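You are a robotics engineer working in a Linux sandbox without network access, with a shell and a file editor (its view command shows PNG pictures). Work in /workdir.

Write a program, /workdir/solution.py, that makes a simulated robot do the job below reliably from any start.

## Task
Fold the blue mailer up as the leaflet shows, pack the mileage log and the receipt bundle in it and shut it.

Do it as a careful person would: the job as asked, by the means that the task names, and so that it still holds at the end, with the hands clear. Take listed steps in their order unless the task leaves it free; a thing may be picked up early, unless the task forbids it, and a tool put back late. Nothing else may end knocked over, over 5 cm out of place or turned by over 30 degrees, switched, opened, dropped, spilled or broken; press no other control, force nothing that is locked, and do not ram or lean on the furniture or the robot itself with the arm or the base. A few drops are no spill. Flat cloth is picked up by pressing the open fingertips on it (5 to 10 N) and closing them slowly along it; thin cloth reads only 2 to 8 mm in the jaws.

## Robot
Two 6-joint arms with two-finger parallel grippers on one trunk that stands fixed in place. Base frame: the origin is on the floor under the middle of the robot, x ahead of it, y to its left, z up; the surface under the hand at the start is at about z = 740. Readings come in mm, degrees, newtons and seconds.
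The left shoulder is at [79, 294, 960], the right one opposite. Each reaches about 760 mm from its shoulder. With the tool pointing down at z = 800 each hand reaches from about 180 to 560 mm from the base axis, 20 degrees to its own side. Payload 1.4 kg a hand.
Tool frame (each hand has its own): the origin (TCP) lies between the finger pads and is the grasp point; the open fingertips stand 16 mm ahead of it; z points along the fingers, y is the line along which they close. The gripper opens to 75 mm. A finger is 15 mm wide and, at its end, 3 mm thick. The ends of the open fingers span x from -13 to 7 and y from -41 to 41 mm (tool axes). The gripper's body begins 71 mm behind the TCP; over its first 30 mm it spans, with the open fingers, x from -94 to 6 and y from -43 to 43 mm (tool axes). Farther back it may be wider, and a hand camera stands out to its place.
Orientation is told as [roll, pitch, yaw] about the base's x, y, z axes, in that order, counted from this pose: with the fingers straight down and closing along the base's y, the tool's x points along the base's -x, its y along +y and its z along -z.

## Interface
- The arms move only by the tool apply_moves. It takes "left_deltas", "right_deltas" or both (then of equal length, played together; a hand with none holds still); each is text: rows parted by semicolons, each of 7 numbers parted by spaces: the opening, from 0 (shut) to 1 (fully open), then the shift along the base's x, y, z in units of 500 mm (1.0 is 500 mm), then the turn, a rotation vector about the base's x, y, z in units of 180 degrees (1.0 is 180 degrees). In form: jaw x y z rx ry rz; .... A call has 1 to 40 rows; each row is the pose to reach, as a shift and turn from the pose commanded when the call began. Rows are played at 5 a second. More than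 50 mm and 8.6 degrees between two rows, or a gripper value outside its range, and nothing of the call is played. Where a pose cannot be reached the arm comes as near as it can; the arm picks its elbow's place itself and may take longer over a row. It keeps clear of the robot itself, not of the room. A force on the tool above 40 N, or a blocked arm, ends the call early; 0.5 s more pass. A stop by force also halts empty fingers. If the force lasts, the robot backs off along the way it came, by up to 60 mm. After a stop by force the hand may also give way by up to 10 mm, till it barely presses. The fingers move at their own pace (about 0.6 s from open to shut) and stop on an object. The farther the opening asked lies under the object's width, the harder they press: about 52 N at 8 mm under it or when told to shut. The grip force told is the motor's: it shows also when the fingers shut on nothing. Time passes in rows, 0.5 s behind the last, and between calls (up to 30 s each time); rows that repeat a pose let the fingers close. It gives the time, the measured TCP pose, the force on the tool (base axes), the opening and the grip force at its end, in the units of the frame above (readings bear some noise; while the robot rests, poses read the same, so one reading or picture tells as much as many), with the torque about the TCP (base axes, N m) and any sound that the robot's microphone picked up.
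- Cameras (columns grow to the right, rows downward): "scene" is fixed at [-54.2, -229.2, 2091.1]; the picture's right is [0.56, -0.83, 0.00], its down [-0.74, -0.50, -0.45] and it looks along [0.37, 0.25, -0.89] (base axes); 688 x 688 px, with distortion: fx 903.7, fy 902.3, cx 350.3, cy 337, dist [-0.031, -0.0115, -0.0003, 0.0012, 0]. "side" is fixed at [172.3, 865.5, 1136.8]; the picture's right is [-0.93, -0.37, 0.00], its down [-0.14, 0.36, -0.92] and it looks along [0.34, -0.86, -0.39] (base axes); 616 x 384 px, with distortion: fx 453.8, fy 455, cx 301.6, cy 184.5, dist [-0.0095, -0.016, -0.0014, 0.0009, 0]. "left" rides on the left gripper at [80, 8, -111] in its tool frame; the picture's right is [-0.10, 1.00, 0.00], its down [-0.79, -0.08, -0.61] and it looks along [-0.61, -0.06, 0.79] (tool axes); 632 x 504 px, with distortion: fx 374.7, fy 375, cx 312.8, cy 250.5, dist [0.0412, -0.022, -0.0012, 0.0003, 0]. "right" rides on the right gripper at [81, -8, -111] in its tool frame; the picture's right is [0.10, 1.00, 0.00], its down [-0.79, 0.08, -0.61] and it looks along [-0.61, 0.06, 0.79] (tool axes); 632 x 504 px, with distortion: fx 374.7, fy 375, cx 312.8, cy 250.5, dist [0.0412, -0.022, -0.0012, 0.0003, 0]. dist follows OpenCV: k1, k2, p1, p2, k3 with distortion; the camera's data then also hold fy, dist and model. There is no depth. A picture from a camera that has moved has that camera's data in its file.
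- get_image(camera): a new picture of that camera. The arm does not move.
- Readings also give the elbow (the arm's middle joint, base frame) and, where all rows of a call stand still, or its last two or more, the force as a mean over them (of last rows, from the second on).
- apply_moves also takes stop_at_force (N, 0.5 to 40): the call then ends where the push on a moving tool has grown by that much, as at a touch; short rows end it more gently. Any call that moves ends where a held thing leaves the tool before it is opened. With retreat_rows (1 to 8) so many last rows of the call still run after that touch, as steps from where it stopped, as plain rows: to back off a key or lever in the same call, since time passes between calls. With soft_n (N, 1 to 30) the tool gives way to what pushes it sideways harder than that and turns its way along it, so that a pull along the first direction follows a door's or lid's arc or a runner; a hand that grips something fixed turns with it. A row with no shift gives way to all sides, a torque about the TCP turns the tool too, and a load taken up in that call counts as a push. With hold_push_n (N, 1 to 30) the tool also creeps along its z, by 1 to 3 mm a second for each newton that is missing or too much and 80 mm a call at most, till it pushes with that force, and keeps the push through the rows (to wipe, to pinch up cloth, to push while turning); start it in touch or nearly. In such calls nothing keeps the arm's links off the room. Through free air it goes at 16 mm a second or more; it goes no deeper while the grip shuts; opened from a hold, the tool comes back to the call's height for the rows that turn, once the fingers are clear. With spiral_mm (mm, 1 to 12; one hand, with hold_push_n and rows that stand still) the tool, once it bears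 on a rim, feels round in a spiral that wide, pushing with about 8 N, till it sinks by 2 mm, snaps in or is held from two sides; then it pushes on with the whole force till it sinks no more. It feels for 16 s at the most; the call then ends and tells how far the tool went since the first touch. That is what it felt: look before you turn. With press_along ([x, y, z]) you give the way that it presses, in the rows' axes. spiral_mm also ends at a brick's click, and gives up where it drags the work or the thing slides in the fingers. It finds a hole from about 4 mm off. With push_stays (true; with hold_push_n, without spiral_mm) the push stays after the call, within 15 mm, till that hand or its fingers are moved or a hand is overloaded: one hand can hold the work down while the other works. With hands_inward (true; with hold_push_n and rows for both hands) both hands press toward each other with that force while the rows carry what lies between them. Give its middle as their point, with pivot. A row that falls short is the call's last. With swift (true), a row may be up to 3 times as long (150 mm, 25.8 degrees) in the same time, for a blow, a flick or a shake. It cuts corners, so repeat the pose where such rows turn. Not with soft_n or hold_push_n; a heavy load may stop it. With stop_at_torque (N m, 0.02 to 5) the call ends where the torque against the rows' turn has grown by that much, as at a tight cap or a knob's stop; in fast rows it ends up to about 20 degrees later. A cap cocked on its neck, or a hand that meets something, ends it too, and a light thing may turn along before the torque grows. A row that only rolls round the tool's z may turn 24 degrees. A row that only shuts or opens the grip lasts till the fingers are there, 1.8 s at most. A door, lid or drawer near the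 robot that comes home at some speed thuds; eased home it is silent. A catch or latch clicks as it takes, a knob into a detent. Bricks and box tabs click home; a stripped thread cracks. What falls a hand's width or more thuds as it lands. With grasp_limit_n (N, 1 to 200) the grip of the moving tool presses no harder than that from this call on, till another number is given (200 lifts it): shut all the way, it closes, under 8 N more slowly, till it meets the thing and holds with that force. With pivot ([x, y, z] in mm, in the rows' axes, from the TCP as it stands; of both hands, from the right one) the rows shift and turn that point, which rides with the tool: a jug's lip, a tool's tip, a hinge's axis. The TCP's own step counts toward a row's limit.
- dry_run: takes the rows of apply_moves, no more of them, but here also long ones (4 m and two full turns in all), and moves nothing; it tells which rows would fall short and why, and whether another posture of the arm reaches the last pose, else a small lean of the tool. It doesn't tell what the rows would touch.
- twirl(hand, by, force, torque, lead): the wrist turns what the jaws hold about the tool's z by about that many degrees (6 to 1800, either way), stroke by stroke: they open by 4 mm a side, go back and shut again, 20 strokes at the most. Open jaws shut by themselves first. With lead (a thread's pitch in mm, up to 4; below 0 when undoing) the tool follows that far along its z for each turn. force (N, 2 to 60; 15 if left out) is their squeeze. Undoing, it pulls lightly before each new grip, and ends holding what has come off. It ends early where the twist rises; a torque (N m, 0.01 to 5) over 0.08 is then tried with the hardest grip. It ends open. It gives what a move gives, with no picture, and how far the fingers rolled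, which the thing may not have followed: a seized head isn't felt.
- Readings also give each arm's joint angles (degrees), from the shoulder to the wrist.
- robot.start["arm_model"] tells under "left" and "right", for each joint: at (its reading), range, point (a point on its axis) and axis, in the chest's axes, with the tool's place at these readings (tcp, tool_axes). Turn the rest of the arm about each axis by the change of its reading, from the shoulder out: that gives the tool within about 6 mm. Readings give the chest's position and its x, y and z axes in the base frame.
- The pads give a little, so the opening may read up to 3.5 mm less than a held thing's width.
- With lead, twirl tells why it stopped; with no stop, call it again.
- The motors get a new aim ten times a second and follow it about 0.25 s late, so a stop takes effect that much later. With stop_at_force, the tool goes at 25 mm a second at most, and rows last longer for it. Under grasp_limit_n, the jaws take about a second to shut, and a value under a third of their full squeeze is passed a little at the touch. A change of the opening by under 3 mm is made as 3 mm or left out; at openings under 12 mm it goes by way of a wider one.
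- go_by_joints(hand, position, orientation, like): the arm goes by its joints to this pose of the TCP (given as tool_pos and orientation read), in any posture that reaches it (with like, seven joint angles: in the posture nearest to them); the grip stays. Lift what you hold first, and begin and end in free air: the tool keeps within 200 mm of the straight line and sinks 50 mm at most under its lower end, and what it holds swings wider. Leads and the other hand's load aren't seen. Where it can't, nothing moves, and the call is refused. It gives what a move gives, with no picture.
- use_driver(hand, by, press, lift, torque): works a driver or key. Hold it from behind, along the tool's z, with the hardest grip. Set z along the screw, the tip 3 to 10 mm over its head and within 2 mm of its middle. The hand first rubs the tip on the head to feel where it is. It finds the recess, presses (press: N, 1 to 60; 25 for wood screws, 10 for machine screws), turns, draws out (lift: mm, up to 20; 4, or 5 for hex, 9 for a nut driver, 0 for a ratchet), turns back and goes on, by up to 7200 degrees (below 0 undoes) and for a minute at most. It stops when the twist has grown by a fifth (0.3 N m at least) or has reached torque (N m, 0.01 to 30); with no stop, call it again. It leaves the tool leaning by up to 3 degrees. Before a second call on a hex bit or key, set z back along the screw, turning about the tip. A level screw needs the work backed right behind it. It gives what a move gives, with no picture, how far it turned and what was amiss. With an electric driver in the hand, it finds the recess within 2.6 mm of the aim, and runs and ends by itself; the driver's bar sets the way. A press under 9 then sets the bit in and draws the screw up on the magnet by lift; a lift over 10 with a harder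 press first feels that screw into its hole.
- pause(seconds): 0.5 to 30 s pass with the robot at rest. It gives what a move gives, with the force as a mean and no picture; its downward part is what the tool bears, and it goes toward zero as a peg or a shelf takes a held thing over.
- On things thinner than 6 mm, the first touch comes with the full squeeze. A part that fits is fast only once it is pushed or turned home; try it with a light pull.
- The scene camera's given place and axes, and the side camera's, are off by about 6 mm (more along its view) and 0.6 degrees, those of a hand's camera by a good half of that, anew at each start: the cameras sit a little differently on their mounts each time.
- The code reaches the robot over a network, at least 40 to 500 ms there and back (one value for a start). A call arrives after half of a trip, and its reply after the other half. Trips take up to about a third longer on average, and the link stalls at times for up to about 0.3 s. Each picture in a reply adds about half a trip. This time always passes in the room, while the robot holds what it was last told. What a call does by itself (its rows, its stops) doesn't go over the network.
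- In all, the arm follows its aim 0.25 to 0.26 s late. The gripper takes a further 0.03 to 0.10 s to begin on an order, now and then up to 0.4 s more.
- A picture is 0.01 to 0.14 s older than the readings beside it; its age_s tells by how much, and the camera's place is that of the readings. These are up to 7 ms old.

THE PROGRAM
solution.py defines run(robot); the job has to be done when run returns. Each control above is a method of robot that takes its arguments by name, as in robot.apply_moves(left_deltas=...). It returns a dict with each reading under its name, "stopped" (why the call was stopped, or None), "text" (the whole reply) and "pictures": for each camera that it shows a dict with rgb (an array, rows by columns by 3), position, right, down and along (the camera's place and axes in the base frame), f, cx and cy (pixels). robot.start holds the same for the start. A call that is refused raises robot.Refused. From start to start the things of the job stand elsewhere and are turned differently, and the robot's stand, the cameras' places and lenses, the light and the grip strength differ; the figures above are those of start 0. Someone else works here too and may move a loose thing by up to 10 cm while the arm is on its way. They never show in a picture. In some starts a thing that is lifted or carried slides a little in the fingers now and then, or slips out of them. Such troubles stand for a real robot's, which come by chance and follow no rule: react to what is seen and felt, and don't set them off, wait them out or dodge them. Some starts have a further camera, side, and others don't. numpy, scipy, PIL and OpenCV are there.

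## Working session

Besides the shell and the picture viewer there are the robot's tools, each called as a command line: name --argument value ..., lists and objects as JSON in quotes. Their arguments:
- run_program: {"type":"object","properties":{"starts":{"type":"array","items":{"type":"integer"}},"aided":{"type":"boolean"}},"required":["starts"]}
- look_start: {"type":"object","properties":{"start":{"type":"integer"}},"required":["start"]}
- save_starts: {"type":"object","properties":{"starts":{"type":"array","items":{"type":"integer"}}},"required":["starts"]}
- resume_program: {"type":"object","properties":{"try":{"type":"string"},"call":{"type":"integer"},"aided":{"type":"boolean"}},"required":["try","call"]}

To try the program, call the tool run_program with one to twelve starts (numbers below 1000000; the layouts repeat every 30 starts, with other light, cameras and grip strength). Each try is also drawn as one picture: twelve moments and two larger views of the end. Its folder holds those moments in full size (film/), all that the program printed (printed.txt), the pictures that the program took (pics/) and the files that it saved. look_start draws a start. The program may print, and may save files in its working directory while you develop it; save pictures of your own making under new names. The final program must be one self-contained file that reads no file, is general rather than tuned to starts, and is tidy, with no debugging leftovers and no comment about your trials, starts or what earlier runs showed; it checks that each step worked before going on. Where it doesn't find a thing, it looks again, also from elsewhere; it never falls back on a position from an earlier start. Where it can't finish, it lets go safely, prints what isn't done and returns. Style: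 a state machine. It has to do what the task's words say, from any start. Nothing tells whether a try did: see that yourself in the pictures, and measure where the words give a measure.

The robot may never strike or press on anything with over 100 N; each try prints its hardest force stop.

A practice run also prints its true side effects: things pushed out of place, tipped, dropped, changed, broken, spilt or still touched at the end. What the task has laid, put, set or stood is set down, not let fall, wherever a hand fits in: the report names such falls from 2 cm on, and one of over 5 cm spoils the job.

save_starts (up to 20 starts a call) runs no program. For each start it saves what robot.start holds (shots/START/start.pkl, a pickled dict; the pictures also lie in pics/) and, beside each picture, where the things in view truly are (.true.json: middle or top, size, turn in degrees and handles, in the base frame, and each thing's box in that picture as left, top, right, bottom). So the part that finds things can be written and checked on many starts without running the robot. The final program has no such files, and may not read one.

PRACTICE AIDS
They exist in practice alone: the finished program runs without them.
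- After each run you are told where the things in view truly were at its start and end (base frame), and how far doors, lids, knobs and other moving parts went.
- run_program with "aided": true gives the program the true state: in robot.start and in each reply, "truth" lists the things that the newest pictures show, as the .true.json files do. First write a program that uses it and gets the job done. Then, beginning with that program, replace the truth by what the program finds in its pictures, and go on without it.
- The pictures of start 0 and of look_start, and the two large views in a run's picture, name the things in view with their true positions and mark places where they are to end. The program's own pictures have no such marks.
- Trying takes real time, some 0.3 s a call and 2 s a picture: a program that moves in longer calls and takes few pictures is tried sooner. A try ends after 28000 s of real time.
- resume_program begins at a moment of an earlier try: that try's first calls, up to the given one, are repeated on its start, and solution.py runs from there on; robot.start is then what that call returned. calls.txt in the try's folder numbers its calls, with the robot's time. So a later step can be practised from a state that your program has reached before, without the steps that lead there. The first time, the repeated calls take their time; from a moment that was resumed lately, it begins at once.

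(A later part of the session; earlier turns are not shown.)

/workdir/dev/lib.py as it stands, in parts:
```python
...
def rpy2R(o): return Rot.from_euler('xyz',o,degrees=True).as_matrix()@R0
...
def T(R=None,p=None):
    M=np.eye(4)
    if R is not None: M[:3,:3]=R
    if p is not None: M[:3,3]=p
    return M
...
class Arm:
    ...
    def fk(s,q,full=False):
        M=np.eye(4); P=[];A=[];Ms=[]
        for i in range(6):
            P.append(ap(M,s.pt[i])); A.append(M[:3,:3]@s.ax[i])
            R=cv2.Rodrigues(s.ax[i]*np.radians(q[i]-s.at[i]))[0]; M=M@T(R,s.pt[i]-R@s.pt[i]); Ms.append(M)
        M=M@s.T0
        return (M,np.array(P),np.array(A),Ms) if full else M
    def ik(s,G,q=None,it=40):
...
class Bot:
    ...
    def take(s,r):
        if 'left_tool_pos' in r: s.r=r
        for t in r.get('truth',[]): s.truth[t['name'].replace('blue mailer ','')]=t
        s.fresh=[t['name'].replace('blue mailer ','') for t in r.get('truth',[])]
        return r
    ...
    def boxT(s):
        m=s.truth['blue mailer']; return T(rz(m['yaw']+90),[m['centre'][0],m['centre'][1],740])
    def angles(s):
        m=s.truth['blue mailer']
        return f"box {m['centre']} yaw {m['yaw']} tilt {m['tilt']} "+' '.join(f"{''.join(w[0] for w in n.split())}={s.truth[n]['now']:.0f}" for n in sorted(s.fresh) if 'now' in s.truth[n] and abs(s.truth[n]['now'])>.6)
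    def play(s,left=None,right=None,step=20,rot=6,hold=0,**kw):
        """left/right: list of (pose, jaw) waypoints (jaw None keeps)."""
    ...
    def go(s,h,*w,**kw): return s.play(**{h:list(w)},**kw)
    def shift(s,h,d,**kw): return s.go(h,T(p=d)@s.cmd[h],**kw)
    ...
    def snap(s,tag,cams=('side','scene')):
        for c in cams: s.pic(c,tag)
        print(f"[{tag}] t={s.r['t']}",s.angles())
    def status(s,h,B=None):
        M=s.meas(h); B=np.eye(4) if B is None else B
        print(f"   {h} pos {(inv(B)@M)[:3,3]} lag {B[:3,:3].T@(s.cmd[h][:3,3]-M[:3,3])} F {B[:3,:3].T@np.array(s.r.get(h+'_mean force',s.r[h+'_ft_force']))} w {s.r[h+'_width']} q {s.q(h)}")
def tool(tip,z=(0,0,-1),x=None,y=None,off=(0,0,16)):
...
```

run_program --starts '[22]' --aided true

```text
start 22: the program ran to its end; ended at 97 s after 34 calls; force stops 0; side effects: records box is still touched; picture: runs/008_start22/film.png
truly, at the start (base frame, mm): blue mailer middle [277.0, 63.0, 741.0], turned -90.0 degrees; mileage log middle [375.0, -273.0, 752.0], turned 90.0 degrees; blue mailer inside top [281.0, 63.0, 743.0], turned -90.0 degrees; receipt bundle middle [475.0, -280.0, 752.0], turned 81.0 degrees; blue mailer back wall middle [351.0, 63.0, 741.0], turned to -0.0 degrees (shut 90.0, open 0.0); blue mailer left back ear middle [350.0, 163.0, 741.0], turned to 0.0 degrees (shut 90.0, open 0.0); blue mailer left outer wall middle [277.0, 174.0, 741.0], turned to -0.0 degrees (shut 90.0, open 0.0); blue mailer lid middle [423.0, 62.0, 741.0], turned to -0.0 degrees (shut 90.0, open 0.0); blue mailer left lid wing middle [424.0, 154.0, 741.0], turned to 0.0 degrees (shut 90.0, open 0.0); blue mailer left wall top middle [277.0, 205.0, 741.0], turned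 to -0.0 degrees (shut 90.0, open 0.0); blue mailer front wall middle [203.0, 64.0, 741.0], turned to 0.0 degrees (shut 90.0, open 0.0); blue mailer left front ear middle [205.0, 164.0, 741.0], turned to -0.0 degrees (shut 90.0, open 0.0); blue mailer right back ear middle [348.0, -37.0, 741.0], turned to 0.0 degrees (shut 90.0, open 0.0); blue mailer left inner wall middle [278.0, 235.0, 741.0], turned to -0.0 degrees (shut 90.0, open 0.0); blue mailer right outer wall middle [276.0, -48.0, 741.0], turned to -0.0 degrees (shut 90.0, open 0.0); blue mailer right lid wing middle [422.0, -29.0, 741.0], turned to 0.0 degrees (shut 90.0, open 0.0)
truly, at the end (base frame, mm): blue mailer middle [281.0, 86.0, 741.0], turned -90.0 degrees; mileage log middle [375.0, -273.0, 752.0], turned 90.0 degrees; blue mailer inside top [285.0, 86.0, 743.0], turned -90.0 degrees; receipt bundle middle [475.0, -280.0, 752.0], turned 81.0 degrees; blue mailer right outer wall middle [280.0, -25.0, 742.0], turned to 0.0 degrees (shut 90.0, open 0.0); blue mailer right back ear middle [353.0, -15.0, 742.0], turned to 0.0 degrees (shut 90.0, open 0.0); blue mailer left outer wall middle [282.0, 197.0, 742.0], turned to 0.0 degrees (shut 90.0, open 0.0); blue mailer right wall top middle [280.0, -56.0, 742.0], turned to -0.0 degrees (shut 90.0, open 0.0); blue mailer back wall middle [355.0, 85.0, 741.0], turned to 0.0 degrees (shut 90.0, open 0.0); blue mailer left back ear middle [355.0, 185.0, 742.0], turned to 0.0 degrees (shut 90.0, open 0.0); blue mailer right front ear middle [208.0, -14.0, 742.0], turned to 0.0 degrees (shut 90.0, open 0.0); blue mailer left wall top middle [283.0, 228.0, 742.0], turned to -0.0 degrees (shut 90.0, open 0.0); blue mailer front wall middle [208.0,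 86.0, 742.0], turned to 0.0 degrees (shut 90.0, open 0.0); blue mailer right inner wall middle [280.0, -86.0, 742.0], turned to -0.0 degrees (shut 90.0, open 0.0); blue mailer left front ear middle [210.0, 186.0, 742.0], turned to 0.0 degrees (shut 90.0, open 0.0); blue mailer left inner wall middle [283.0, 258.0, 742.0], turned to 0.0 degrees (shut 90.0, open 0.0)
truly, parts that move: blue mailer back wall turns from 90 (shut) to 0 (open) degrees: -0 at the start, -0 to -0 on the way, 0 at the end; blue mailer left back ear turns from 90 (shut) to 0 (open) degrees: 0 at the start, 0 to 0 on the way, 0 at the end; blue mailer left outer wall turns from 90 (shut) to 0 (open) degrees: -0 at the start, -0 to -0 on the way, 0 at the end; blue mailer lid turns from 90 (shut) to 0 (open) degrees: -0 at the start, -0 to -0 on the way, -0 at the end; blue mailer left lid wing turns from 90 (shut) to 0 (open) degrees: 0 at the start, 0 to 0 on the way, 0 at the end; blue mailer left wall top turns from 90 (shut) to 0 (open) degrees: -0 at the start, -0 to -0 on the way, -0 at the end; blue mailer front wall turns from 90 (shut) to 0 (open) degrees: 0 at the start, 0 to 0 on the way, 0 at the end; blue mailer left front ear turns from 90 (shut) to 0 (open) degrees: -0 at the start, -0 to -0 on the way, 0 at the end
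   right pos [ 18.5 -55.6  17. ] lag [ -3.5 -11.6  12.3] F [-2.  -4.   6.7] w 0.0 q [ 39.2  37.4 117.4   6.7  68.4  43.2]
   >> 9.6 touch
[touch] t=9.6 box [280.0, 78.0, 741.0] yaw -91.0 tilt 0 
box [281.0, 83.0, 741.0] yaw -91.0 tilt 0 
box [281.0, 83.0, 741.0] yaw -91.0 tilt 0 
   left pos [ 23.2 151.3  53.6] lag [-1.2 -0.5 -1.3] F [-0.9 -0.4  0.7] w 74.9 q [  3.2  20.7 131.2  26.3  65.3   3.7]
box [281.0, 83.0, 741.0] yaw -91.0 tilt 0 
   left pos [ 21.7 149.2  45.9] lag [ 0.3 -0.7 -1.3] F [-0.6 -0.   0.8] w 74.9 q [ -1.5  25.3 131.8  23.8  55.1  -1.5]
[under] t=17.6 box [281.0, 83.0, 741.0] yaw -91.0 tilt 0 
[in 150] t=19.4 box [281.0, 83.0, 741.0] yaw -91.0 tilt 0 
   left pos [ 21.1 129.5  48.9] lag [ 0.9 -1.   0.7] F [ 0.8  0.6 -0.7] w 74.9 q [  2.5  24.4 132.3  21.7  55.1   3.1]
    released box [281.0, 83.0, 741.0] yaw -91.0 tilt 0 
[in 125] t=23.3 box [281.0, 83.0, 741.0] yaw -91.0 tilt 0 
   left pos [ 21.7 103.2  49. ] lag [0.3 0.3 0.6] F [ 0.7  0.4 -0.1] w 74.9 q [  7.6  24.2 132.9  17.8  55.2   9.4]
    released box [281.0, 83.0, 741.0] yaw -91.0 tilt 0 
[in 100] t=28.7 box [281.0, 84.0, 741.0] yaw -91.0 tilt 0 
   left pos [20.1 78.4 53.4] lag [1.9 0.1 1.2] F [0.2 0.6 0. ] w 74.9 q [ 12.6  23.3 132.9  15.5  55.9  15.4]
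    released box [281.0, 84.0, 741.0] yaw -91.0 tilt 0 
[in 85] t=34.8 box [281.0, 84.0, 741.0] yaw -91.0 tilt 0 
   left pos [18.8 64.2 58.5] lag [ 3.2 -0.7  1.1] F [-1.1  0.5  0.1] w 74.9 q [ 15.4  22.4 132.7  14.9  56.3  18.7]
    released box [281.0, 84.0, 741.0] yaw -91.0 tilt 0 
[in 70] t=40.9 box [281.0, 84.0, 741.0] yaw -91.0 tilt 0 
   left pos [19.9 49.7 64.9] lag [ 2.1 -1.2 -0.3] F [-0.3  0.7  0. ] w 74.9 q [ 18.1  21.6 131.7  14.6  56.9  21.8]
    released box [281.0, 84.0, 741.0] yaw -91.0 tilt 0 
[in 55] t=47.0 box [281.0, 85.0, 741.0] yaw -91.0 tilt 0 
   left pos [19.8 33.9 65.4] lag [ 2.2 -0.4 -0.8] F [-0.9  0.7 -0.3] w 74.9 q [ 21.   22.  131.1  12.9  57.5  25.1]
    released box [281.0, 85.0, 741.0] yaw -91.0 tilt 0 
[in 40] t=53.1 box [281.0, 85.0, 741.0] yaw -91.0 tilt 0 
   left pos [20.1 18.9 66.1] lag [ 1.9 -0.4 -1.5] F [-1.7  0.9  0.7] w 74.9 q [ 23.6  22.6 130.2  11.6  58.2  28.1]
    released box [281.0, 85.0, 741.0] yaw -91.0 tilt 0 
10 s box [281.0, 85.0, 741.0] yaw -91.0 tilt 0 
40 s box [281.0, 86.0, 741.0] yaw -90.0 tilt 0
```

```bash
cd /workdir; python3 dev/sheet.py -n 4 -w 400
```

```text
/workdir/runs/008_start22
```

View /workdir/pics/v.png

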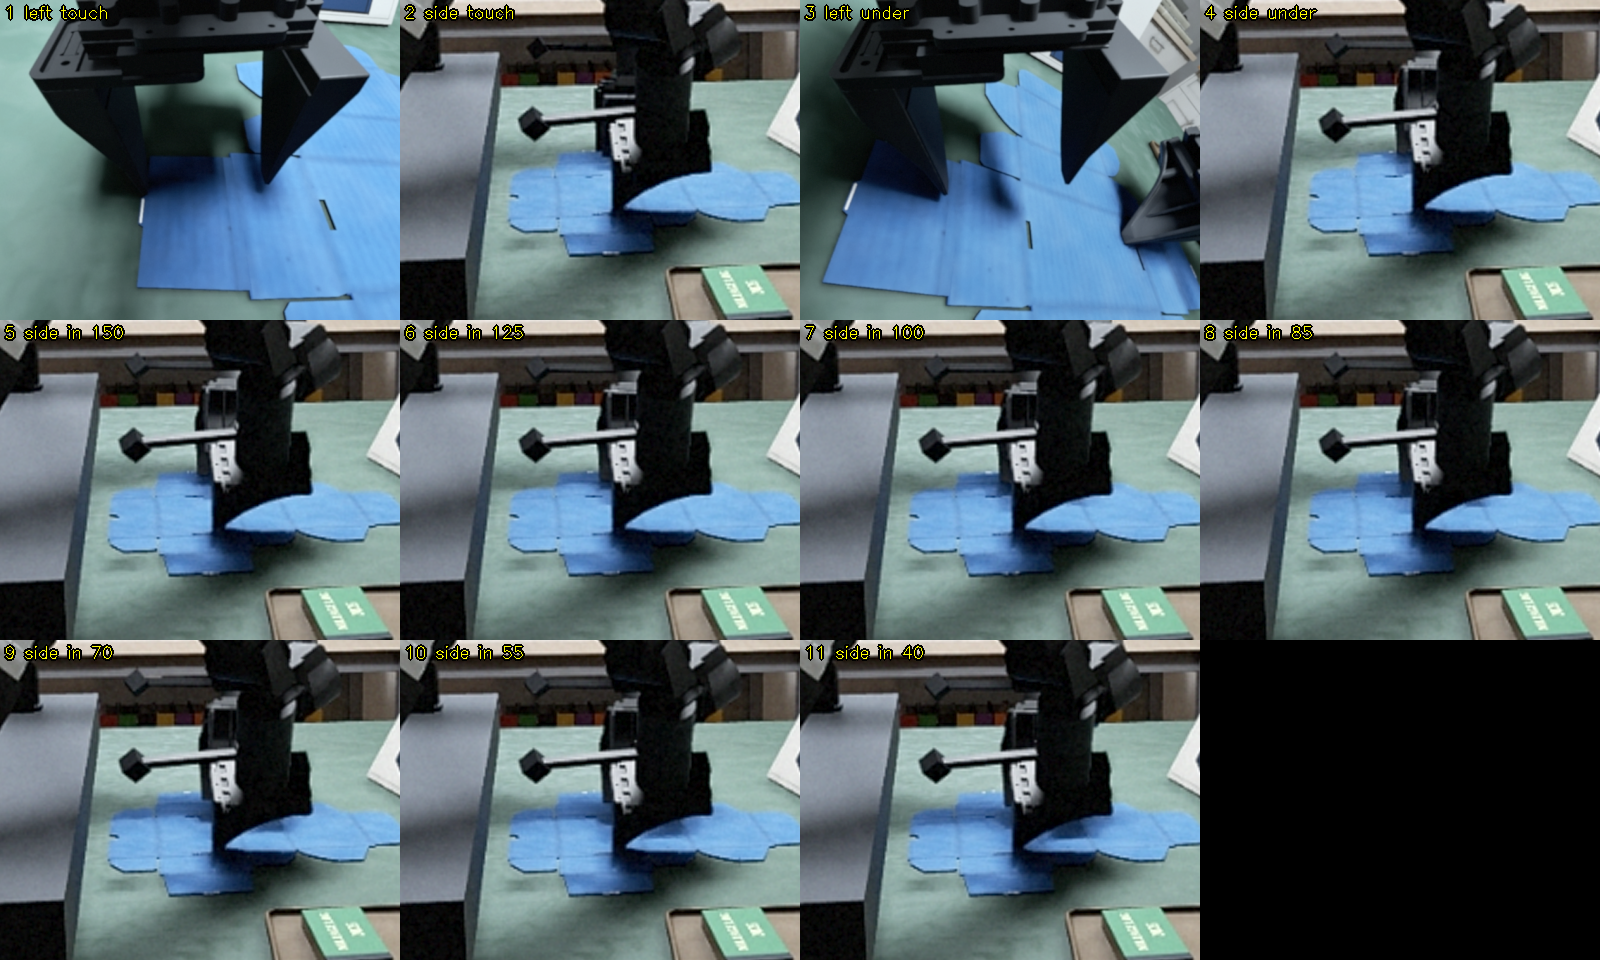

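```bash
cd /workdir; cat > dev/exp.py <<'E'
from lib import *
def run(robot):
    b=Bot(robot); B=b.boxT(); rec=[]
    def L(tip,tilt=10): return B@tool(tip,z=[0,-np.sin(np.radians(tilt)),-np.cos(np.radians(tilt))],x=[-1,0,0],off=(0,37.5,16))
    def Rr(tip): return B@tool(tip,z=[0,.15,-1],x=[-1,0,0])
    b.play(left=[(L([22,210,200]),1),(L([22,210,25]),1)],right=[(Rr([15,-60,200]),0),(Rr([15,-60,15]),0)],step=40)
    b.shift('left',[0,0,-40],step=3,stop_at_force=4)
    b.shift('right',[0,0,-30],step=4,hold=3); b.status('right',B)
    b.snap('touch',('left','side'))
    def log():
        for h in('left','right'): rec.append((h,b.cmd[h],dict(b.r,pictures=None)))
    log()
    b.shift('left',[0,-22,-1],step=4,hold=2);log()
    b.shift('left',[0,-5,25],step=4,hold=2); print(b.angles());log()
    b.go('left',L([22,178,22],25),step=4,hold=2); print(b.angles()); b.status('left',B);log()
    b.go('left',L([22,170,10],35),step=4,hold=2); print(b.angles()); b.status('left',B);log()
    b.snap('under',('left','side'))
    for y,z in [(150,15),(125,15),(100,20),(85,25),(70,30),(55,30),(40,30)]:
        b.go('left',L([22,y,z],35),step=8,hold=2); b.snap(f'in {y}',('side',)); b.status('left',B);log()
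        b.go('left',L([22,min(y+60,165),z],35),step=8,hold=4); print('    released',b.angles());log()
    b.take(robot.pause(seconds=10)); print('10 s',b.angles())
    b.take(robot.pause(seconds=30)); print('40 s',b.angles()); b.status('right',B)
    pickle.dump(rec,open('rec.pkl','wb'))
E
```

```text
(no output)
```

run_program --starts '[22]' --aided true

```text
start 22: the program ran to its end; ended at 98 s after 34 calls; force stops 0; side effects: records box is still touched; picture: runs/009_start22/film.png
truly, at the start (base frame, mm): blue mailer middle [277.0, 63.0, 741.0], turned -90.0 degrees; mileage log middle [375.0, -273.0, 752.0], turned 90.0 degrees; blue mailer inside top [281.0, 63.0, 743.0], turned -90.0 degrees; receipt bundle middle [475.0, -280.0, 752.0], turned 81.0 degrees; blue mailer back wall middle [351.0, 63.0, 741.0], turned to -0.0 degrees (shut 90.0, open 0.0); blue mailer left back ear middle [350.0, 163.0, 741.0], turned to 0.0 degrees (shut 90.0, open 0.0); blue mailer left outer wall middle [277.0, 174.0, 741.0], turned to -0.0 degrees (shut 90.0, open 0.0); blue mailer lid middle [423.0, 62.0, 741.0], turned to -0.0 degrees (shut 90.0, open 0.0); blue mailer left lid wing middle [424.0, 154.0, 741.0], turned to 0.0 degrees (shut 90.0, open 0.0); blue mailer left wall top middle [277.0, 205.0, 741.0], turned to -0.0 degrees (shut 90.0, open 0.0); blue mailer front wall middle [203.0, 64.0, 741.0], turned to 0.0 degrees (shut 90.0, open 0.0); blue mailer left front ear middle [205.0, 164.0, 741.0], turned to -0.0 degrees (shut 90.0, open 0.0); blue mailer right back ear middle [348.0, -37.0, 741.0], turned to 0.0 degrees (shut 90.0, open 0.0); blue mailer left inner wall middle [278.0, 235.0, 741.0], turned to -0.0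 degrees (shut 90.0, open 0.0); blue mailer right outer wall middle [276.0, -48.0, 741.0], turned to -0.0 degrees (shut 90.0, open 0.0); blue mailer right lid wing middle [422.0, -29.0, 741.0], turned to 0.0 degrees (shut 90.0, open 0.0)
truly, at the end (base frame, mm): blue mailer middle [278.0, 38.0, 741.0], turned -90.0 degrees; mileage log middle [375.0, -273.0, 752.0], turned 90.0 degrees; blue mailer inside top [282.0, 38.0, 743.0], turned -90.0 degrees; receipt bundle middle [475.0, -280.0, 752.0], turned 81.0 degrees; blue mailer left outer wall middle [279.0, 149.0, 742.0], turned to 0.5 degrees (shut 90.0, open 0.0); blue mailer back wall middle [353.0, 37.0, 741.0], turned to 0.0 degrees (shut 90.0, open 0.0); blue mailer left wall top middle [279.0, 180.0, 742.0], turned to 1.0 degrees (shut 90.0, open 0.0); blue mailer left back ear middle [352.0, 137.0, 742.0], turned to 0.0 degrees (shut 90.0, open 0.0); blue mailer right outer wall middle [278.0, -73.0, 741.0], turned to 0.0 degrees (shut 90.0, open 0.0); blue mailer right back ear middle [350.0, -63.0, 742.0], turned to 0.0 degrees (shut 90.0, open 0.0); blue mailer left inner wall middle [280.0, 210.0, 743.0], turned to 1.1 degrees (shut 90.0, open 0.0); blue mailer front wall middle [205.0, 38.0, 742.0], turned to 0.0 degrees (shut 90.0, open 0.0); blue mailer left front ear middle [207.0, 138.0, 742.0], turned to 0.0 degrees (shut 90.0, open 0.0); blue mailer right wall top middle [277.0, -104.0, 741.0], turned to 0.0 degrees (shut 90.0, open 0.0); blue mailer right front ear middle [205.0, -61.0, 742.0], turned to 0.0 degrees (shut 90.0, open 0.0); blue mailer lid middle [425.0, 37.0, 741.0], turned to -0.0 degrees (shut 90.0, open 0.0)
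truly, parts that move: blue mailer back wall turns from 90 (shut) to 0 (open) degrees: -0 at the start, -0 to -0 on the way, 0 at the end; blue mailer left back ear turns from 90 (shut) to 0 (open) degrees: 0 at the start, 0 to 0 on the way, 0 at the end; blue mailer left outer wall turns from 90 (shut) to 0 (open) degrees: -0 at the start, -0 to 6.2 on the way, 0.5 at the end; blue mailer lid turns from 90 (shut) to 0 (open) degrees: -0 at the start, -0 to -0 on the way, -0 at the end; blue mailer left lid wing turns from 90 (shut) to 0 (open) degrees: 0 at the start, 0 to 0 on the way, 0 at the end; blue mailer left wall top turns from 90 (shut) to 0 (open) degrees: -0 at the start, -0 to 4.9 on the way, 1 at the end; blue mailer front wall turns from 90 (shut) to 0 (open) degrees: 0 at the start, 0 to 0 on the way, 0 at the end; blue mailer left front ear turns from 90 (shut) to 0 (open) degrees: -0 at the start, -0 to -0 on the way, 0 at the end
0, 63.0, 741.0] yaw -90.0 tilt 0 liw=4 low=6 lwt=5
box [277.0, 63.0, 741.0] yaw -90.0 tilt 0 liw=4 low=6 lwt=5
   left pos [ 20.9 164.1  49. ] lag [  1.1 -13.3   3.3] F [-0.4  2.6  0.9] w 74.9 q [  2.7  20.9 131.2  27.1  69.    2.7]
box [277.0, 57.0, 741.0] yaw -91.0 tilt 0 liw=3 lwt=2
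   left pos [ 20.9 165.3  37.6] lag [  1.1 -16.8   7. ] F [-1.4  3.9  1.1] w 74.9 q [ -2.2  25.4 131.8  24.   60.2  -2.9]
[under] t=18.1 box [277.0, 57.0, 741.0] yaw -91.0 tilt 0 liw=2 lwt=2
[in 150] t=19.9 box [278.0, 40.0, 741.0] yaw -91.0 tilt 0 liw=2 low=1 lwt=2
   left pos [ 22.4 146.8  40.1] lag [ -0.4 -18.3   9.5] F [ 1.4  5.7 -1.3] w 74.9 q [  1.7  24.3 132.4  21.9  60.5   1.7]
    released box [278.0, 38.0, 741.0] yaw -90.0 tilt 0 liw=1 lwt=1
[in 125] t=23.9 box [278.0, 38.0, 741.0] yaw -90.0 tilt 0 liw=1 lwt=1
   left pos [ 20.6 106.2  47.5] lag [ 1.4 -2.7  2.1] F [ 0.6  0.7 -0.4] w 74.9 q [  7.5  24.1 133.   17.9  56.    9. ]
    released box [278.0, 38.0, 741.0] yaw -90.0 tilt 0 liw=1 lwt=1
[in 100] t=29.2 box [278.0, 38.0, 741.0] yaw -90.0 tilt 0 liw=1 lwt=1
   left pos [20.9 78.6 54.5] lag [ 1.1 -0.1  0.1] F [ 0.9  0.6 -0.8] w 74.9 q [ 12.6  23.2 132.6  15.9  55.8  15.1]
    released box [278.0, 38.0, 741.0] yaw -90.0 tilt 0 liw=1 lwt=1
[in 85] t=35.3 box [278.0, 38.0, 741.0] yaw -90.0 tilt 0 liw=1 lwt=1
   left pos [19.8 64.  59.1] lag [ 2.2 -0.5  0.5] F [-0.7  0.7 -0.6] w 74.9 q [ 15.4  22.5 132.3  15.3  56.3  18.5]
    released box [278.0, 38.0, 741.0] yaw -90.0 tilt 0 liw=1 lwt=1
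[in 70] t=41.4 box [278.0, 38.0, 741.0] yaw -90.0 tilt 0 liw=1 lwt=1
   left pos [18.5 50.  63.5] lag [ 3.5 -1.5  1.1] F [-0.1  0.2 -0.6] w 74.9 q [ 18.1  21.9 131.9  14.5  56.8  21.6]
    released box [278.0, 38.0, 741.0] yaw -90.0 tilt 0 liw=1 lwt=1
[in 55] t=47.5 box [278.0, 38.0, 741.0] yaw -90.0 tilt 0 liw=1 lwt=1
   left pos [19.4 34.  65.7] lag [ 2.6 -0.5 -1.1] F [-0.4  0.4  0. ] w 74.9 q [ 20.9  21.9 131.2  13.   57.5  24.9]
    released box [278.0, 38.0, 741.0] yaw -90.0 tilt 0 liw=1 lwt=1
[in 40] t=53.6 box [278.0, 38.0, 741.0] yaw -90.0 tilt 0 liw=1 lwt=1
   left pos [20.  19.3 65.2] lag [ 2.  -0.8 -0.6] F [-1.2  0.8  0.6] w 74.9 q [ 23.5  22.7 130.2  11.6  58.2  27.8]
    released box [278.0, 38.0, 741.0] yaw -90.0 tilt 0 liw=1 lwt=1
10 s box [278.0, 38.0, 741.0] yaw -90.0 tilt 0 liw=1 lwt=1
40 s box [278.0, 38.0, 741.0] yaw -90.0 tilt 0 liw=1 lwt=1
   right pos [ 18.2 -60.5  18.8] lag [ -3.2  -1.9 -18. ] F [-0.5 -2.3  7.9] w 0.0 q [ 44.8  40.8 103.2  29.8  83.8  45.2]
```

```bash
cd /workdir; python3 dev/sheet.py -n 4 -w 400
```

```text
/workdir/runs/009_start22
```

View /workdir/pics/v.png

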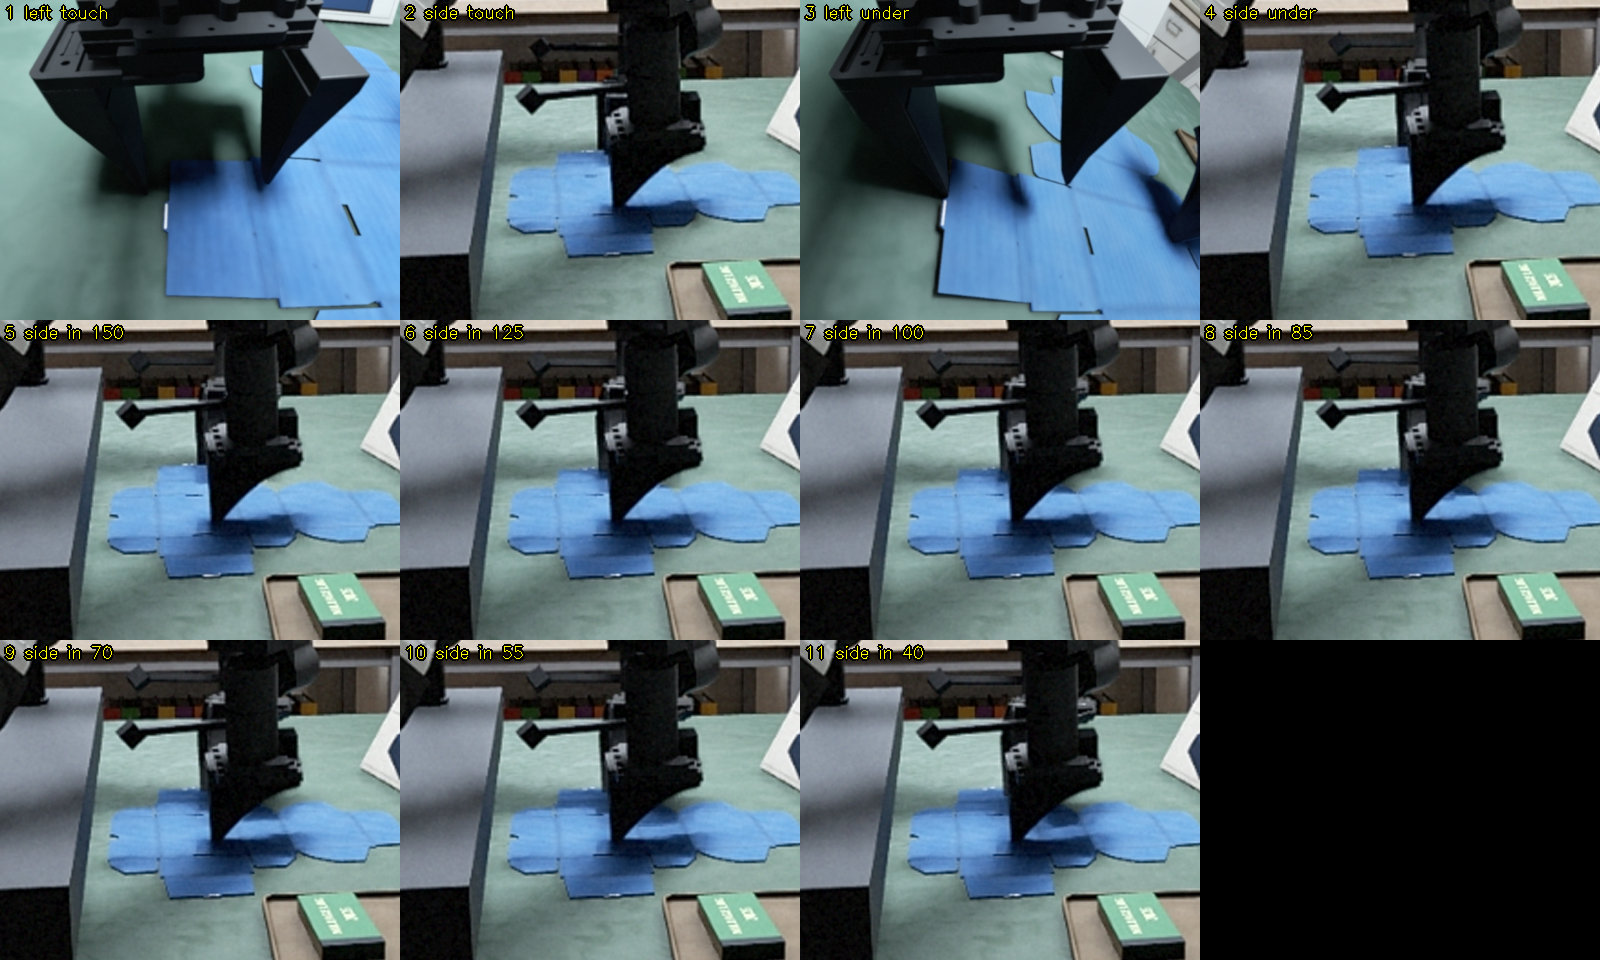

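```bash
cd /workdir/dev; cat > fitk.py <<'E'
from lib import *
s=pickle.load(open('../shots/22/start.pkl','rb')); A={h:Arm(s['arm_model'][h]) for h in('left','right')}
rec=pickle.load(open('../runs/009_start22/rec.pkl','rb')); X=[];Y=[]
for h,C,r in rec:
    a=A[h]; q=np.array(r[h+'_joint angles'])[[0,1,3,4,5,6]]; M=T(rpy2R(r[h+'_orientation']),r[h+'_tool_pos'])
    F,P,Ax,_=a.fk(q,True); qm,_=a.ik(M,q); qc,_=a.ik(C,q)
    J=np.vstack([np.cross(Ax,M[:3,3]-P).T/1000,Ax.T]); tau=-J.T@np.r_[r[h+'_mean force'],r[h+'_torque']]
    X.append(np.radians(qc-qm));Y.append(tau)
    if len(X)<13: print(h,'fkerr',F[:3,3]-M[:3,3],'dq',qc-qm,'tau',np.round(tau*10))
X=np.array(X);Y=np.array(Y)
print((X*Y).sum(0)/(X*X).sum(0),[round(np.corrcoef(X[:,i],Y[:,i])[0,1],2) for i in range(6)])
E
python3 fitk.py
cat > exp.py <<'E'
from lib import *
def run(robot):
    b=Bot(robot); B=b.boxT()
    def L(tip,tilt=10): return B@tool(tip,z=[0,-np.sin(np.radians(tilt)),-np.cos(np.radians(tilt))],x=[-1,0,0],off=(0,37.5,16))
    def Rr(tip): return B@tool(tip,z=[0,.15,-1],x=[-1,0,0])
    b.play(left=[(L([22,210,200]),1),(L([22,210,25]),1)],right=[(Rr([15,-60,200]),0),(Rr([15,-60,15]),0)],step=40)
    b.shift('left',[0,0,-40],step=3,stop_at_force=4)
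    b.shift('right',[0,0,-40],step=4,hold=3)
    b.snap('touch',('left','side'))
    b.shift('left',[0,-22,-1],step=4,hold=2)
    for y,z in [(186,25),(175,45),(160,55),(140,50),(125,35)]:
        b.go('left',L([22,y,z]),step=4,hold=2); print(y,z,b.angles()[38:])
    b.snap('under',('left','side'))
    for y,z in [(110,35),(95,35),(80,35),(65,35),(50,35)]:
        b.go('left',L([22,y,z],25),step=8,hold=2); b.snap(f'in {y}',('side',))
        b.go('left',L([22,min(y+60,165),z],25),step=8,hold=4); print('    released',b.angles()[38:])
    b.take(robot.pause(seconds=10)); print('10 s',b.angles()[38:])
    b.take(robot.pause(seconds=30)); print('40 s',b.angles()[38:])
E
```

```text
left fkerr [-0.3  0.1 -0.1] dq [-0.1 -0.   0.   0.1 -0.1 -0.2] tau [ 0.  1.  2.  1. -0.  0.]
right fkerr [0.3 0.  0.3] dq [-0.   2.4  1.  -2.8 -0.2 -0. ] tau [ 3. 24.  4. -7.  2.  0.]
left fkerr [ 0.3  0.1 -0.1] dq [ 0.5  0.5 -0.5 -0.1 -1.   0.7] tau [ 5.  0. -5. -4. -3.  1.]
right fkerr [0.1 0.2 0.4] dq [-0.   2.4  1.  -2.8 -0.2 -0. ] tau [ 1. 22.  4. -7.  3.  0.]
left fkerr [-0.2  0.4  0.2] dq [ 0.5 -0.5 -0.4  0.2 -1.6  0.9] tau [ 6. -4. -4. -0. -5.  2.]
right fkerr [0.2 0.2 0.4] dq [-0.   2.4  0.9 -2.8 -0.2 -0. ] tau [ 1. 22.  2. -8.  2.  0.]
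left fkerr [0.  0.1 0. ] dq [ 0.5  0.1  0.2 -1.  -4.   0.9] tau [ 5.  1. -1. -2. -5.  1.]
right fkerr [0.2 0.2 0.4] dq [-0.   2.3  1.  -2.9 -0.1  0. ] tau [ 1. 21.  3. -7.  2.  1.]
left fkerr [-0.   0.1 -0.2] dq [ 0.8  0.4 -0.2 -0.3 -5.2  1.2] tau [ 8.  0. -4. -3. -6.  2.]
right fkerr [-0.3  0.2  0.1] dq [ 0.   2.4  1.1 -3.1 -0.   0. ] tau [ 4. 21.  3. -7.  2.  0.]
left fkerr [0.  0.1 0.1] dq [ 0.9 -0.1 -0.1 -0.4 -5.5  1.5] tau [ 14.  -1.   4.   3. -12.   3.]
right fkerr [0.1 0.2 0.3] dq [ 0.1  2.3  1.2 -3.3 -0.1  0.1] tau [ 6. 18.  2. -7.  1.  1.]
[66.9 54.6 23.5 11.2  9.1 10. ] [np.float64(0.89), np.float64(0.97), np.float64(0.85), np.float64(0.88), np.float64(0.87), np.float64(0.88)]
```

run_program --starts '[22]' --aided true

```text
start 22: the program ran to its end; ended at 94 s after 30 calls; force stops 0; side effects: records box is still touched; picture: runs/010_start22/film.png
truly, at the start (base frame, mm): blue mailer middle [277.0, 63.0, 741.0], turned -90.0 degrees; mileage log middle [375.0, -273.0, 752.0], turned 90.0 degrees; blue mailer inside top [281.0, 63.0, 743.0], turned -90.0 degrees; receipt bundle middle [475.0, -280.0, 752.0], turned 81.0 degrees; blue mailer back wall middle [351.0, 63.0, 741.0], turned to -0.0 degrees (shut 90.0, open 0.0); blue mailer left back ear middle [350.0, 163.0, 741.0], turned to 0.0 degrees (shut 90.0, open 0.0); blue mailer left outer wall middle [277.0, 174.0, 741.0], turned to -0.0 degrees (shut 90.0, open 0.0); blue mailer lid middle [423.0, 62.0, 741.0], turned to -0.0 degrees (shut 90.0, open 0.0); blue mailer left lid wing middle [424.0, 154.0, 741.0], turned to 0.0 degrees (shut 90.0, open 0.0); blue mailer left wall top middle [277.0, 205.0, 741.0], turned to -0.0 degrees (shut 90.0, open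 0.0); blue mailer front wall middle [203.0, 64.0, 741.0], turned to 0.0 degrees (shut 90.0, open 0.0); blue mailer left front ear middle [205.0, 164.0, 741.0], turned to -0.0 degrees (shut 90.0, open 0.0); blue mailer right back ear middle [348.0, -37.0, 741.0], turned to 0.0 degrees (shut 90.0, open 0.0); blue mailer left inner wall middle [278.0, 235.0, 741.0], turned to -0.0 degrees (shut 90.0, open 0.0); blue mailer right outer wall middle [276.0, -48.0, 741.0], turned to -0.0 degrees (shut 90.0, open 0.0); blue mailer right lid wing middle [422.0, -29.0, 741.0], turned to 0.0 degrees (shut 90.0, open 0.0)
truly, at the end (base frame, mm): blue mailer middle [277.0, 64.0, 741.0], turned -90.0 degrees; mileage log middle [375.0, -273.0, 752.0], turned 90.0 degrees; blue mailer inside top [281.0, 64.0, 743.0], turned -90.0 degrees; receipt bundle middle [475.0, -280.0, 752.0], turned 81.0 degrees; blue mailer right outer wall middle [276.0, -47.0, 741.0], turned to 0.0 degrees (shut 90.0, open 0.0); blue mailer left outer wall middle [277.0, 175.0, 741.0], turned to -0.0 degrees (shut 90.0, open 0.0); blue mailer right back ear middle [349.0, -36.0, 741.0], turned to 0.0 degrees (shut 90.0, open 0.0); blue mailer left back ear middle [350.0, 164.0, 742.0], turned to 0.0 degrees (shut 90.0, open 0.0); blue mailer back wall middle [351.0, 64.0, 741.0], turned to 0.0 degrees (shut 90.0, open 0.0); blue mailer left wall top middle [278.0, 206.0, 742.0], turned to 0.8 degrees (shut 90.0, open 0.0); blue mailer right wall top middle [276.0, -78.0, 742.0], turned to -0.0 degrees (shut 90.0, open 0.0); blue mailer left inner wall middle [278.0, 236.0, 742.0], turned to 1.0 degrees (shut 90.0, open 0.0); blue mailer right front ear middle [204.0, -35.0, 741.0], turned to 0.0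 degrees (shut 90.0, open 0.0); blue mailer front wall middle [203.0, 65.0, 742.0], turned to 0.0 degrees (shut 90.0, open 0.0); blue mailer left front ear middle [205.0, 164.0, 742.0], turned to -0.0 degrees (shut 90.0, open 0.0); blue mailer right inner wall middle [276.0, -108.0, 742.0], turned to -0.0 degrees (shut 90.0, open 0.0)
truly, parts that move: blue mailer back wall turns from 90 (shut) to 0 (open) degrees: -0 at the start, -0 to -0 on the way, 0 at the end; blue mailer left back ear turns from 90 (shut) to 0 (open) degrees: 0 at the start, 0 to 0 on the way, 0 at the end; blue mailer left outer wall turns from 90 (shut) to 0 (open) degrees: -0 at the start, -0 to -0 on the way, -0 at the end; blue mailer lid turns from 90 (shut) to 0 (open) degrees: -0 at the start, -0 to -0 on the way, -0 at the end; blue mailer left lid wing turns from 90 (shut) to 0 (open) degrees: 0 at the start, 0 to 0 on the way, 0 at the end; blue mailer left wall top turns from 90 (shut) to 0 (open) degrees: -0 at the start, -0 to 0.8 on the way, 0.8 at the end; blue mailer front wall turns from 90 (shut) to 0 (open) degrees: 0 at the start, 0 to 0 on the way, 0 at the end; blue mailer left front ear turns from 90 (shut) to 0 (open) degrees: -0 at the start, -0 to -0 on the way, -0 at the end
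   >> 7.2 touch
[touch] t=10.4 box [277.0, 63.0, 741.0] yaw -90.0 tilt 0 
186 25 t 0 liw=1 lwt=1
175 45 t 0 liw=1 lwt=1
160 55 t 0 liw=1 lwt=1
140 50 t 0 liw=1 lwt=1
125 35 t 0 liw=1 lwt=1
[under] t=23.8 box [277.0, 63.0, 741.0] yaw -90.0 tilt 0 liw=1 lwt=1
[in 110] t=25.6 box [277.0, 63.0, 741.0] yaw -90.0 tilt 0 liw=1 lwt=1
    released t 0 liw=1 lwt=1
[in 95] t=31.3 box [277.0, 63.0, 741.0] yaw -90.0 tilt 0 liw=1 lwt=1
    released t 0 liw=1 lwt=1
[in 80] t=37.4 box [277.0, 64.0, 741.0] yaw -90.0 tilt 0 liw=1 lwt=1
    released t 0 liw=1 lwt=1
[in 65] t=43.5 box [277.0, 64.0, 741.0] yaw -90.0 tilt 0 lwt=1
    released t 0 liw=1 lwt=1
   >> 49.3 ['left hand out of reach, approached as far as the arm can: row 10 (row 10: the arm would meet the other arm; sh']
[in 50] t=49.3 box [277.0, 64.0, 741.0] yaw -90.0 tilt 0 lwt=1
    released t 0 liw=1 lwt=1
10 s t 0 liw=1 lwt=1
40 s t 0 liw=1 lwt=1
```

```bash
cd /workdir; python3 dev/sheet.py -n 5 -w 380
```

```text
/workdir/runs/010_start22
```

View /workdir/pics/v.png

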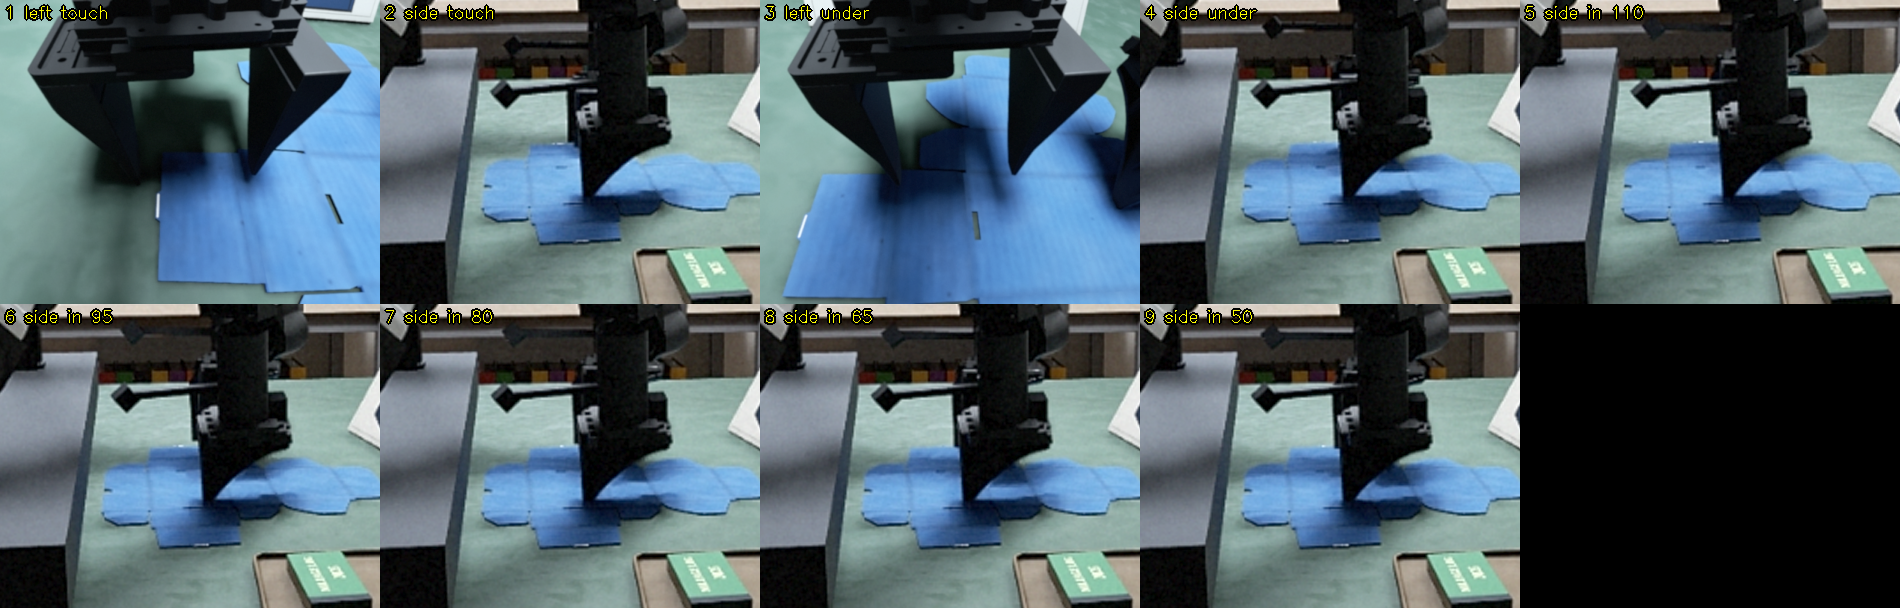

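```bash
cd /workdir/dev; sed -i 's/b.shift(.left.,\[0,-22,-1\],step=4,hold=2)/b.shift("left",[0,-28,-2],step=4,hold=2)/; s/(186,25),(175,45),(160,55)/(180,20),(168,45),(152,55)/; s/Rr(\[15,-60,/Rr([15,-75,/g; s/(65,35),(50,35)/(65,35),(50,35),(38,35)/' exp.py
```

```text
(no output)
```

run_program --starts '[22]' --aided true

```text
start 22: the program ran to its end; ended at 100 s after 33 calls; force stops 0; side effects: records box is still touched; picture: runs/011_start22/film.png
truly, at the start (base frame, mm): blue mailer middle [277.0, 63.0, 741.0], turned -90.0 degrees; mileage log middle [375.0, -273.0, 752.0], turned 90.0 degrees; blue mailer inside top [281.0, 63.0, 743.0], turned -90.0 degrees; receipt bundle middle [475.0, -280.0, 752.0], turned 81.0 degrees; blue mailer back wall middle [351.0, 63.0, 741.0], turned to -0.0 degrees (shut 90.0, open 0.0); blue mailer left back ear middle [350.0, 163.0, 741.0], turned to 0.0 degrees (shut 90.0, open 0.0); blue mailer left outer wall middle [277.0, 174.0, 741.0], turned to -0.0 degrees (shut 90.0, open 0.0); blue mailer lid middle [423.0, 62.0, 741.0], turned to -0.0 degrees (shut 90.0, open 0.0); blue mailer left lid wing middle [424.0, 154.0, 741.0], turned to 0.0 degrees (shut 90.0, open 0.0); blue mailer left wall top middle [277.0, 205.0, 741.0], turned to -0.0 degrees (shut 90.0, open 0.0); blue mailer front wall middle [203.0, 64.0, 741.0], turned to 0.0 degrees (shut 90.0, open 0.0); blue mailer left front ear middle [205.0, 164.0, 741.0], turned to -0.0 degrees (shut 90.0, open 0.0); blue mailer right back ear middle [348.0, -37.0, 741.0], turned to 0.0 degrees (shut 90.0, open 0.0); blue mailer left inner wall middle [278.0, 235.0, 741.0], turned to -0.0 degrees (shut 90.0, open 0.0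); blue mailer right outer wall middle [276.0, -48.0, 741.0], turned to -0.0 degrees (shut 90.0, open 0.0); blue mailer right lid wing middle [422.0, -29.0, 741.0], turned to 0.0 degrees (shut 90.0, open 0.0)
truly, at the end (base frame, mm): blue mailer middle [277.0, 64.0, 741.0], turned -90.0 degrees; mileage log middle [375.0, -273.0, 752.0], turned 90.0 degrees; blue mailer inside top [281.0, 64.0, 743.0], turned -90.0 degrees; receipt bundle middle [475.0, -280.0, 752.0], turned 81.0 degrees; blue mailer right outer wall middle [276.0, -47.0, 742.0], turned to 0.0 degrees (shut 90.0, open 0.0); blue mailer right back ear middle [349.0, -36.0, 742.0], turned to 0.0 degrees (shut 90.0, open 0.0); blue mailer left outer wall middle [277.0, 176.0, 742.0], turned to 0.2 degrees (shut 90.0, open 0.0); blue mailer right wall top middle [276.0, -77.0, 742.0], turned to -0.0 degrees (shut 90.0, open 0.0); blue mailer left back ear middle [349.0, 164.0, 742.0], turned to -0.0 degrees (shut 90.0, open 0.0); blue mailer left wall top middle [277.0, 206.0, 742.0], turned to -0.1 degrees (shut 90.0, open 0.0); blue mailer back wall middle [351.0, 64.0, 741.0], turned to 0.0 degrees (shut 90.0, open 0.0); blue mailer right front ear middle [204.0, -35.0, 742.0], turned to 0.0 degrees (shut 90.0, open 0.0); blue mailer right inner wall middle [276.0, -107.0, 742.0], turned to -0.0 degrees (shut 90.0, open 0.0); blue mailer left front ear middle [205.0, 165.0, 742.0], turned to -0.0 degrees (shut 90.0, open 0.0); blue mailer left inner wall middle [277.0, 236.0, 742.0], turned to -0.0 degrees (shut 90.0, open 0.0); blue mailer front wall middle [203.0, 65.0, 742.0], turned to 0.0 degrees (shut 90.0, open 0.0)
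truly, parts that move: blue mailer back wall turns from 90 (shut) to 0 (open) degrees: -0 at the start, -0 to -0 on the way, 0 at the end; blue mailer left back ear turns from 90 (shut) to 0 (open) degrees: 0 at the start, 0 to 0 on the way, -0 at the end; blue mailer left outer wall turns from 90 (shut) to 0 (open) degrees: -0 at the start, -0 to 5.3 on the way, 0.2 at the end; blue mailer lid turns from 90 (shut) to 0 (open) degrees: -0 at the start, -0 to -0 on the way, -0 at the end; blue mailer left lid wing turns from 90 (shut) to 0 (open) degrees: 0 at the start, 0 to 0 on the way, 0 at the end; blue mailer left wall top turns from 90 (shut) to 0 (open) degrees: -0 at the start, -0.1 to 3.8 on the way, -0.1 at the end; blue mailer front wall turns from 90 (shut) to 0 (open) degrees: 0 at the start, 0 to 0 on the way, 0 at the end; blue mailer left front ear turns from 90 (shut) to 0 (open) degrees: -0 at the start, -0 to -0 on the way, -0 at the end
   >> 7.4 touch
[touch] t=10.6 box [277.0, 63.0, 741.0] yaw -90.0 tilt 0 
180 20 t 0 liw=3 low=5 lwt=4
168 45 t 0 
152 55 t 0 
140 50 t 0 
125 35 t 0 
[under] t=24.0 box [277.0, 63.0, 741.0] yaw -90.0 tilt 0 
[in 110] t=25.8 box [277.0, 63.0, 741.0] yaw -90.0 tilt 0 
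    released t 0 
[in 95] t=31.5 box [277.0, 64.0, 741.0] yaw -90.0 tilt 0 
    released t 0 
[in 80] t=37.6 box [277.0, 64.0, 741.0] yaw -90.0 tilt 0 
    released t 0 
[in 65] t=43.8 box [277.0, 64.0, 741.0] yaw -90.0 tilt 0 
    released t 0 
[in 50] t=49.9 box [277.0, 64.0, 741.0] yaw -90.0 tilt 0 
    released t 0 
   >> 55.5 ['left hand out of reach, approached as far as the arm can: row 9 (row 9: the arm would meet the other arm; shor']
[in 38] t=55.5 box [277.0, 64.0, 741.0] yaw -90.0 tilt 0 
    released t 0 
10 s t 0 
40 s t 0
```

```bash
cd /workdir; python3 dev/sheet.py -n 5 -w 380
```

```text
/workdir/runs/011_start22
```

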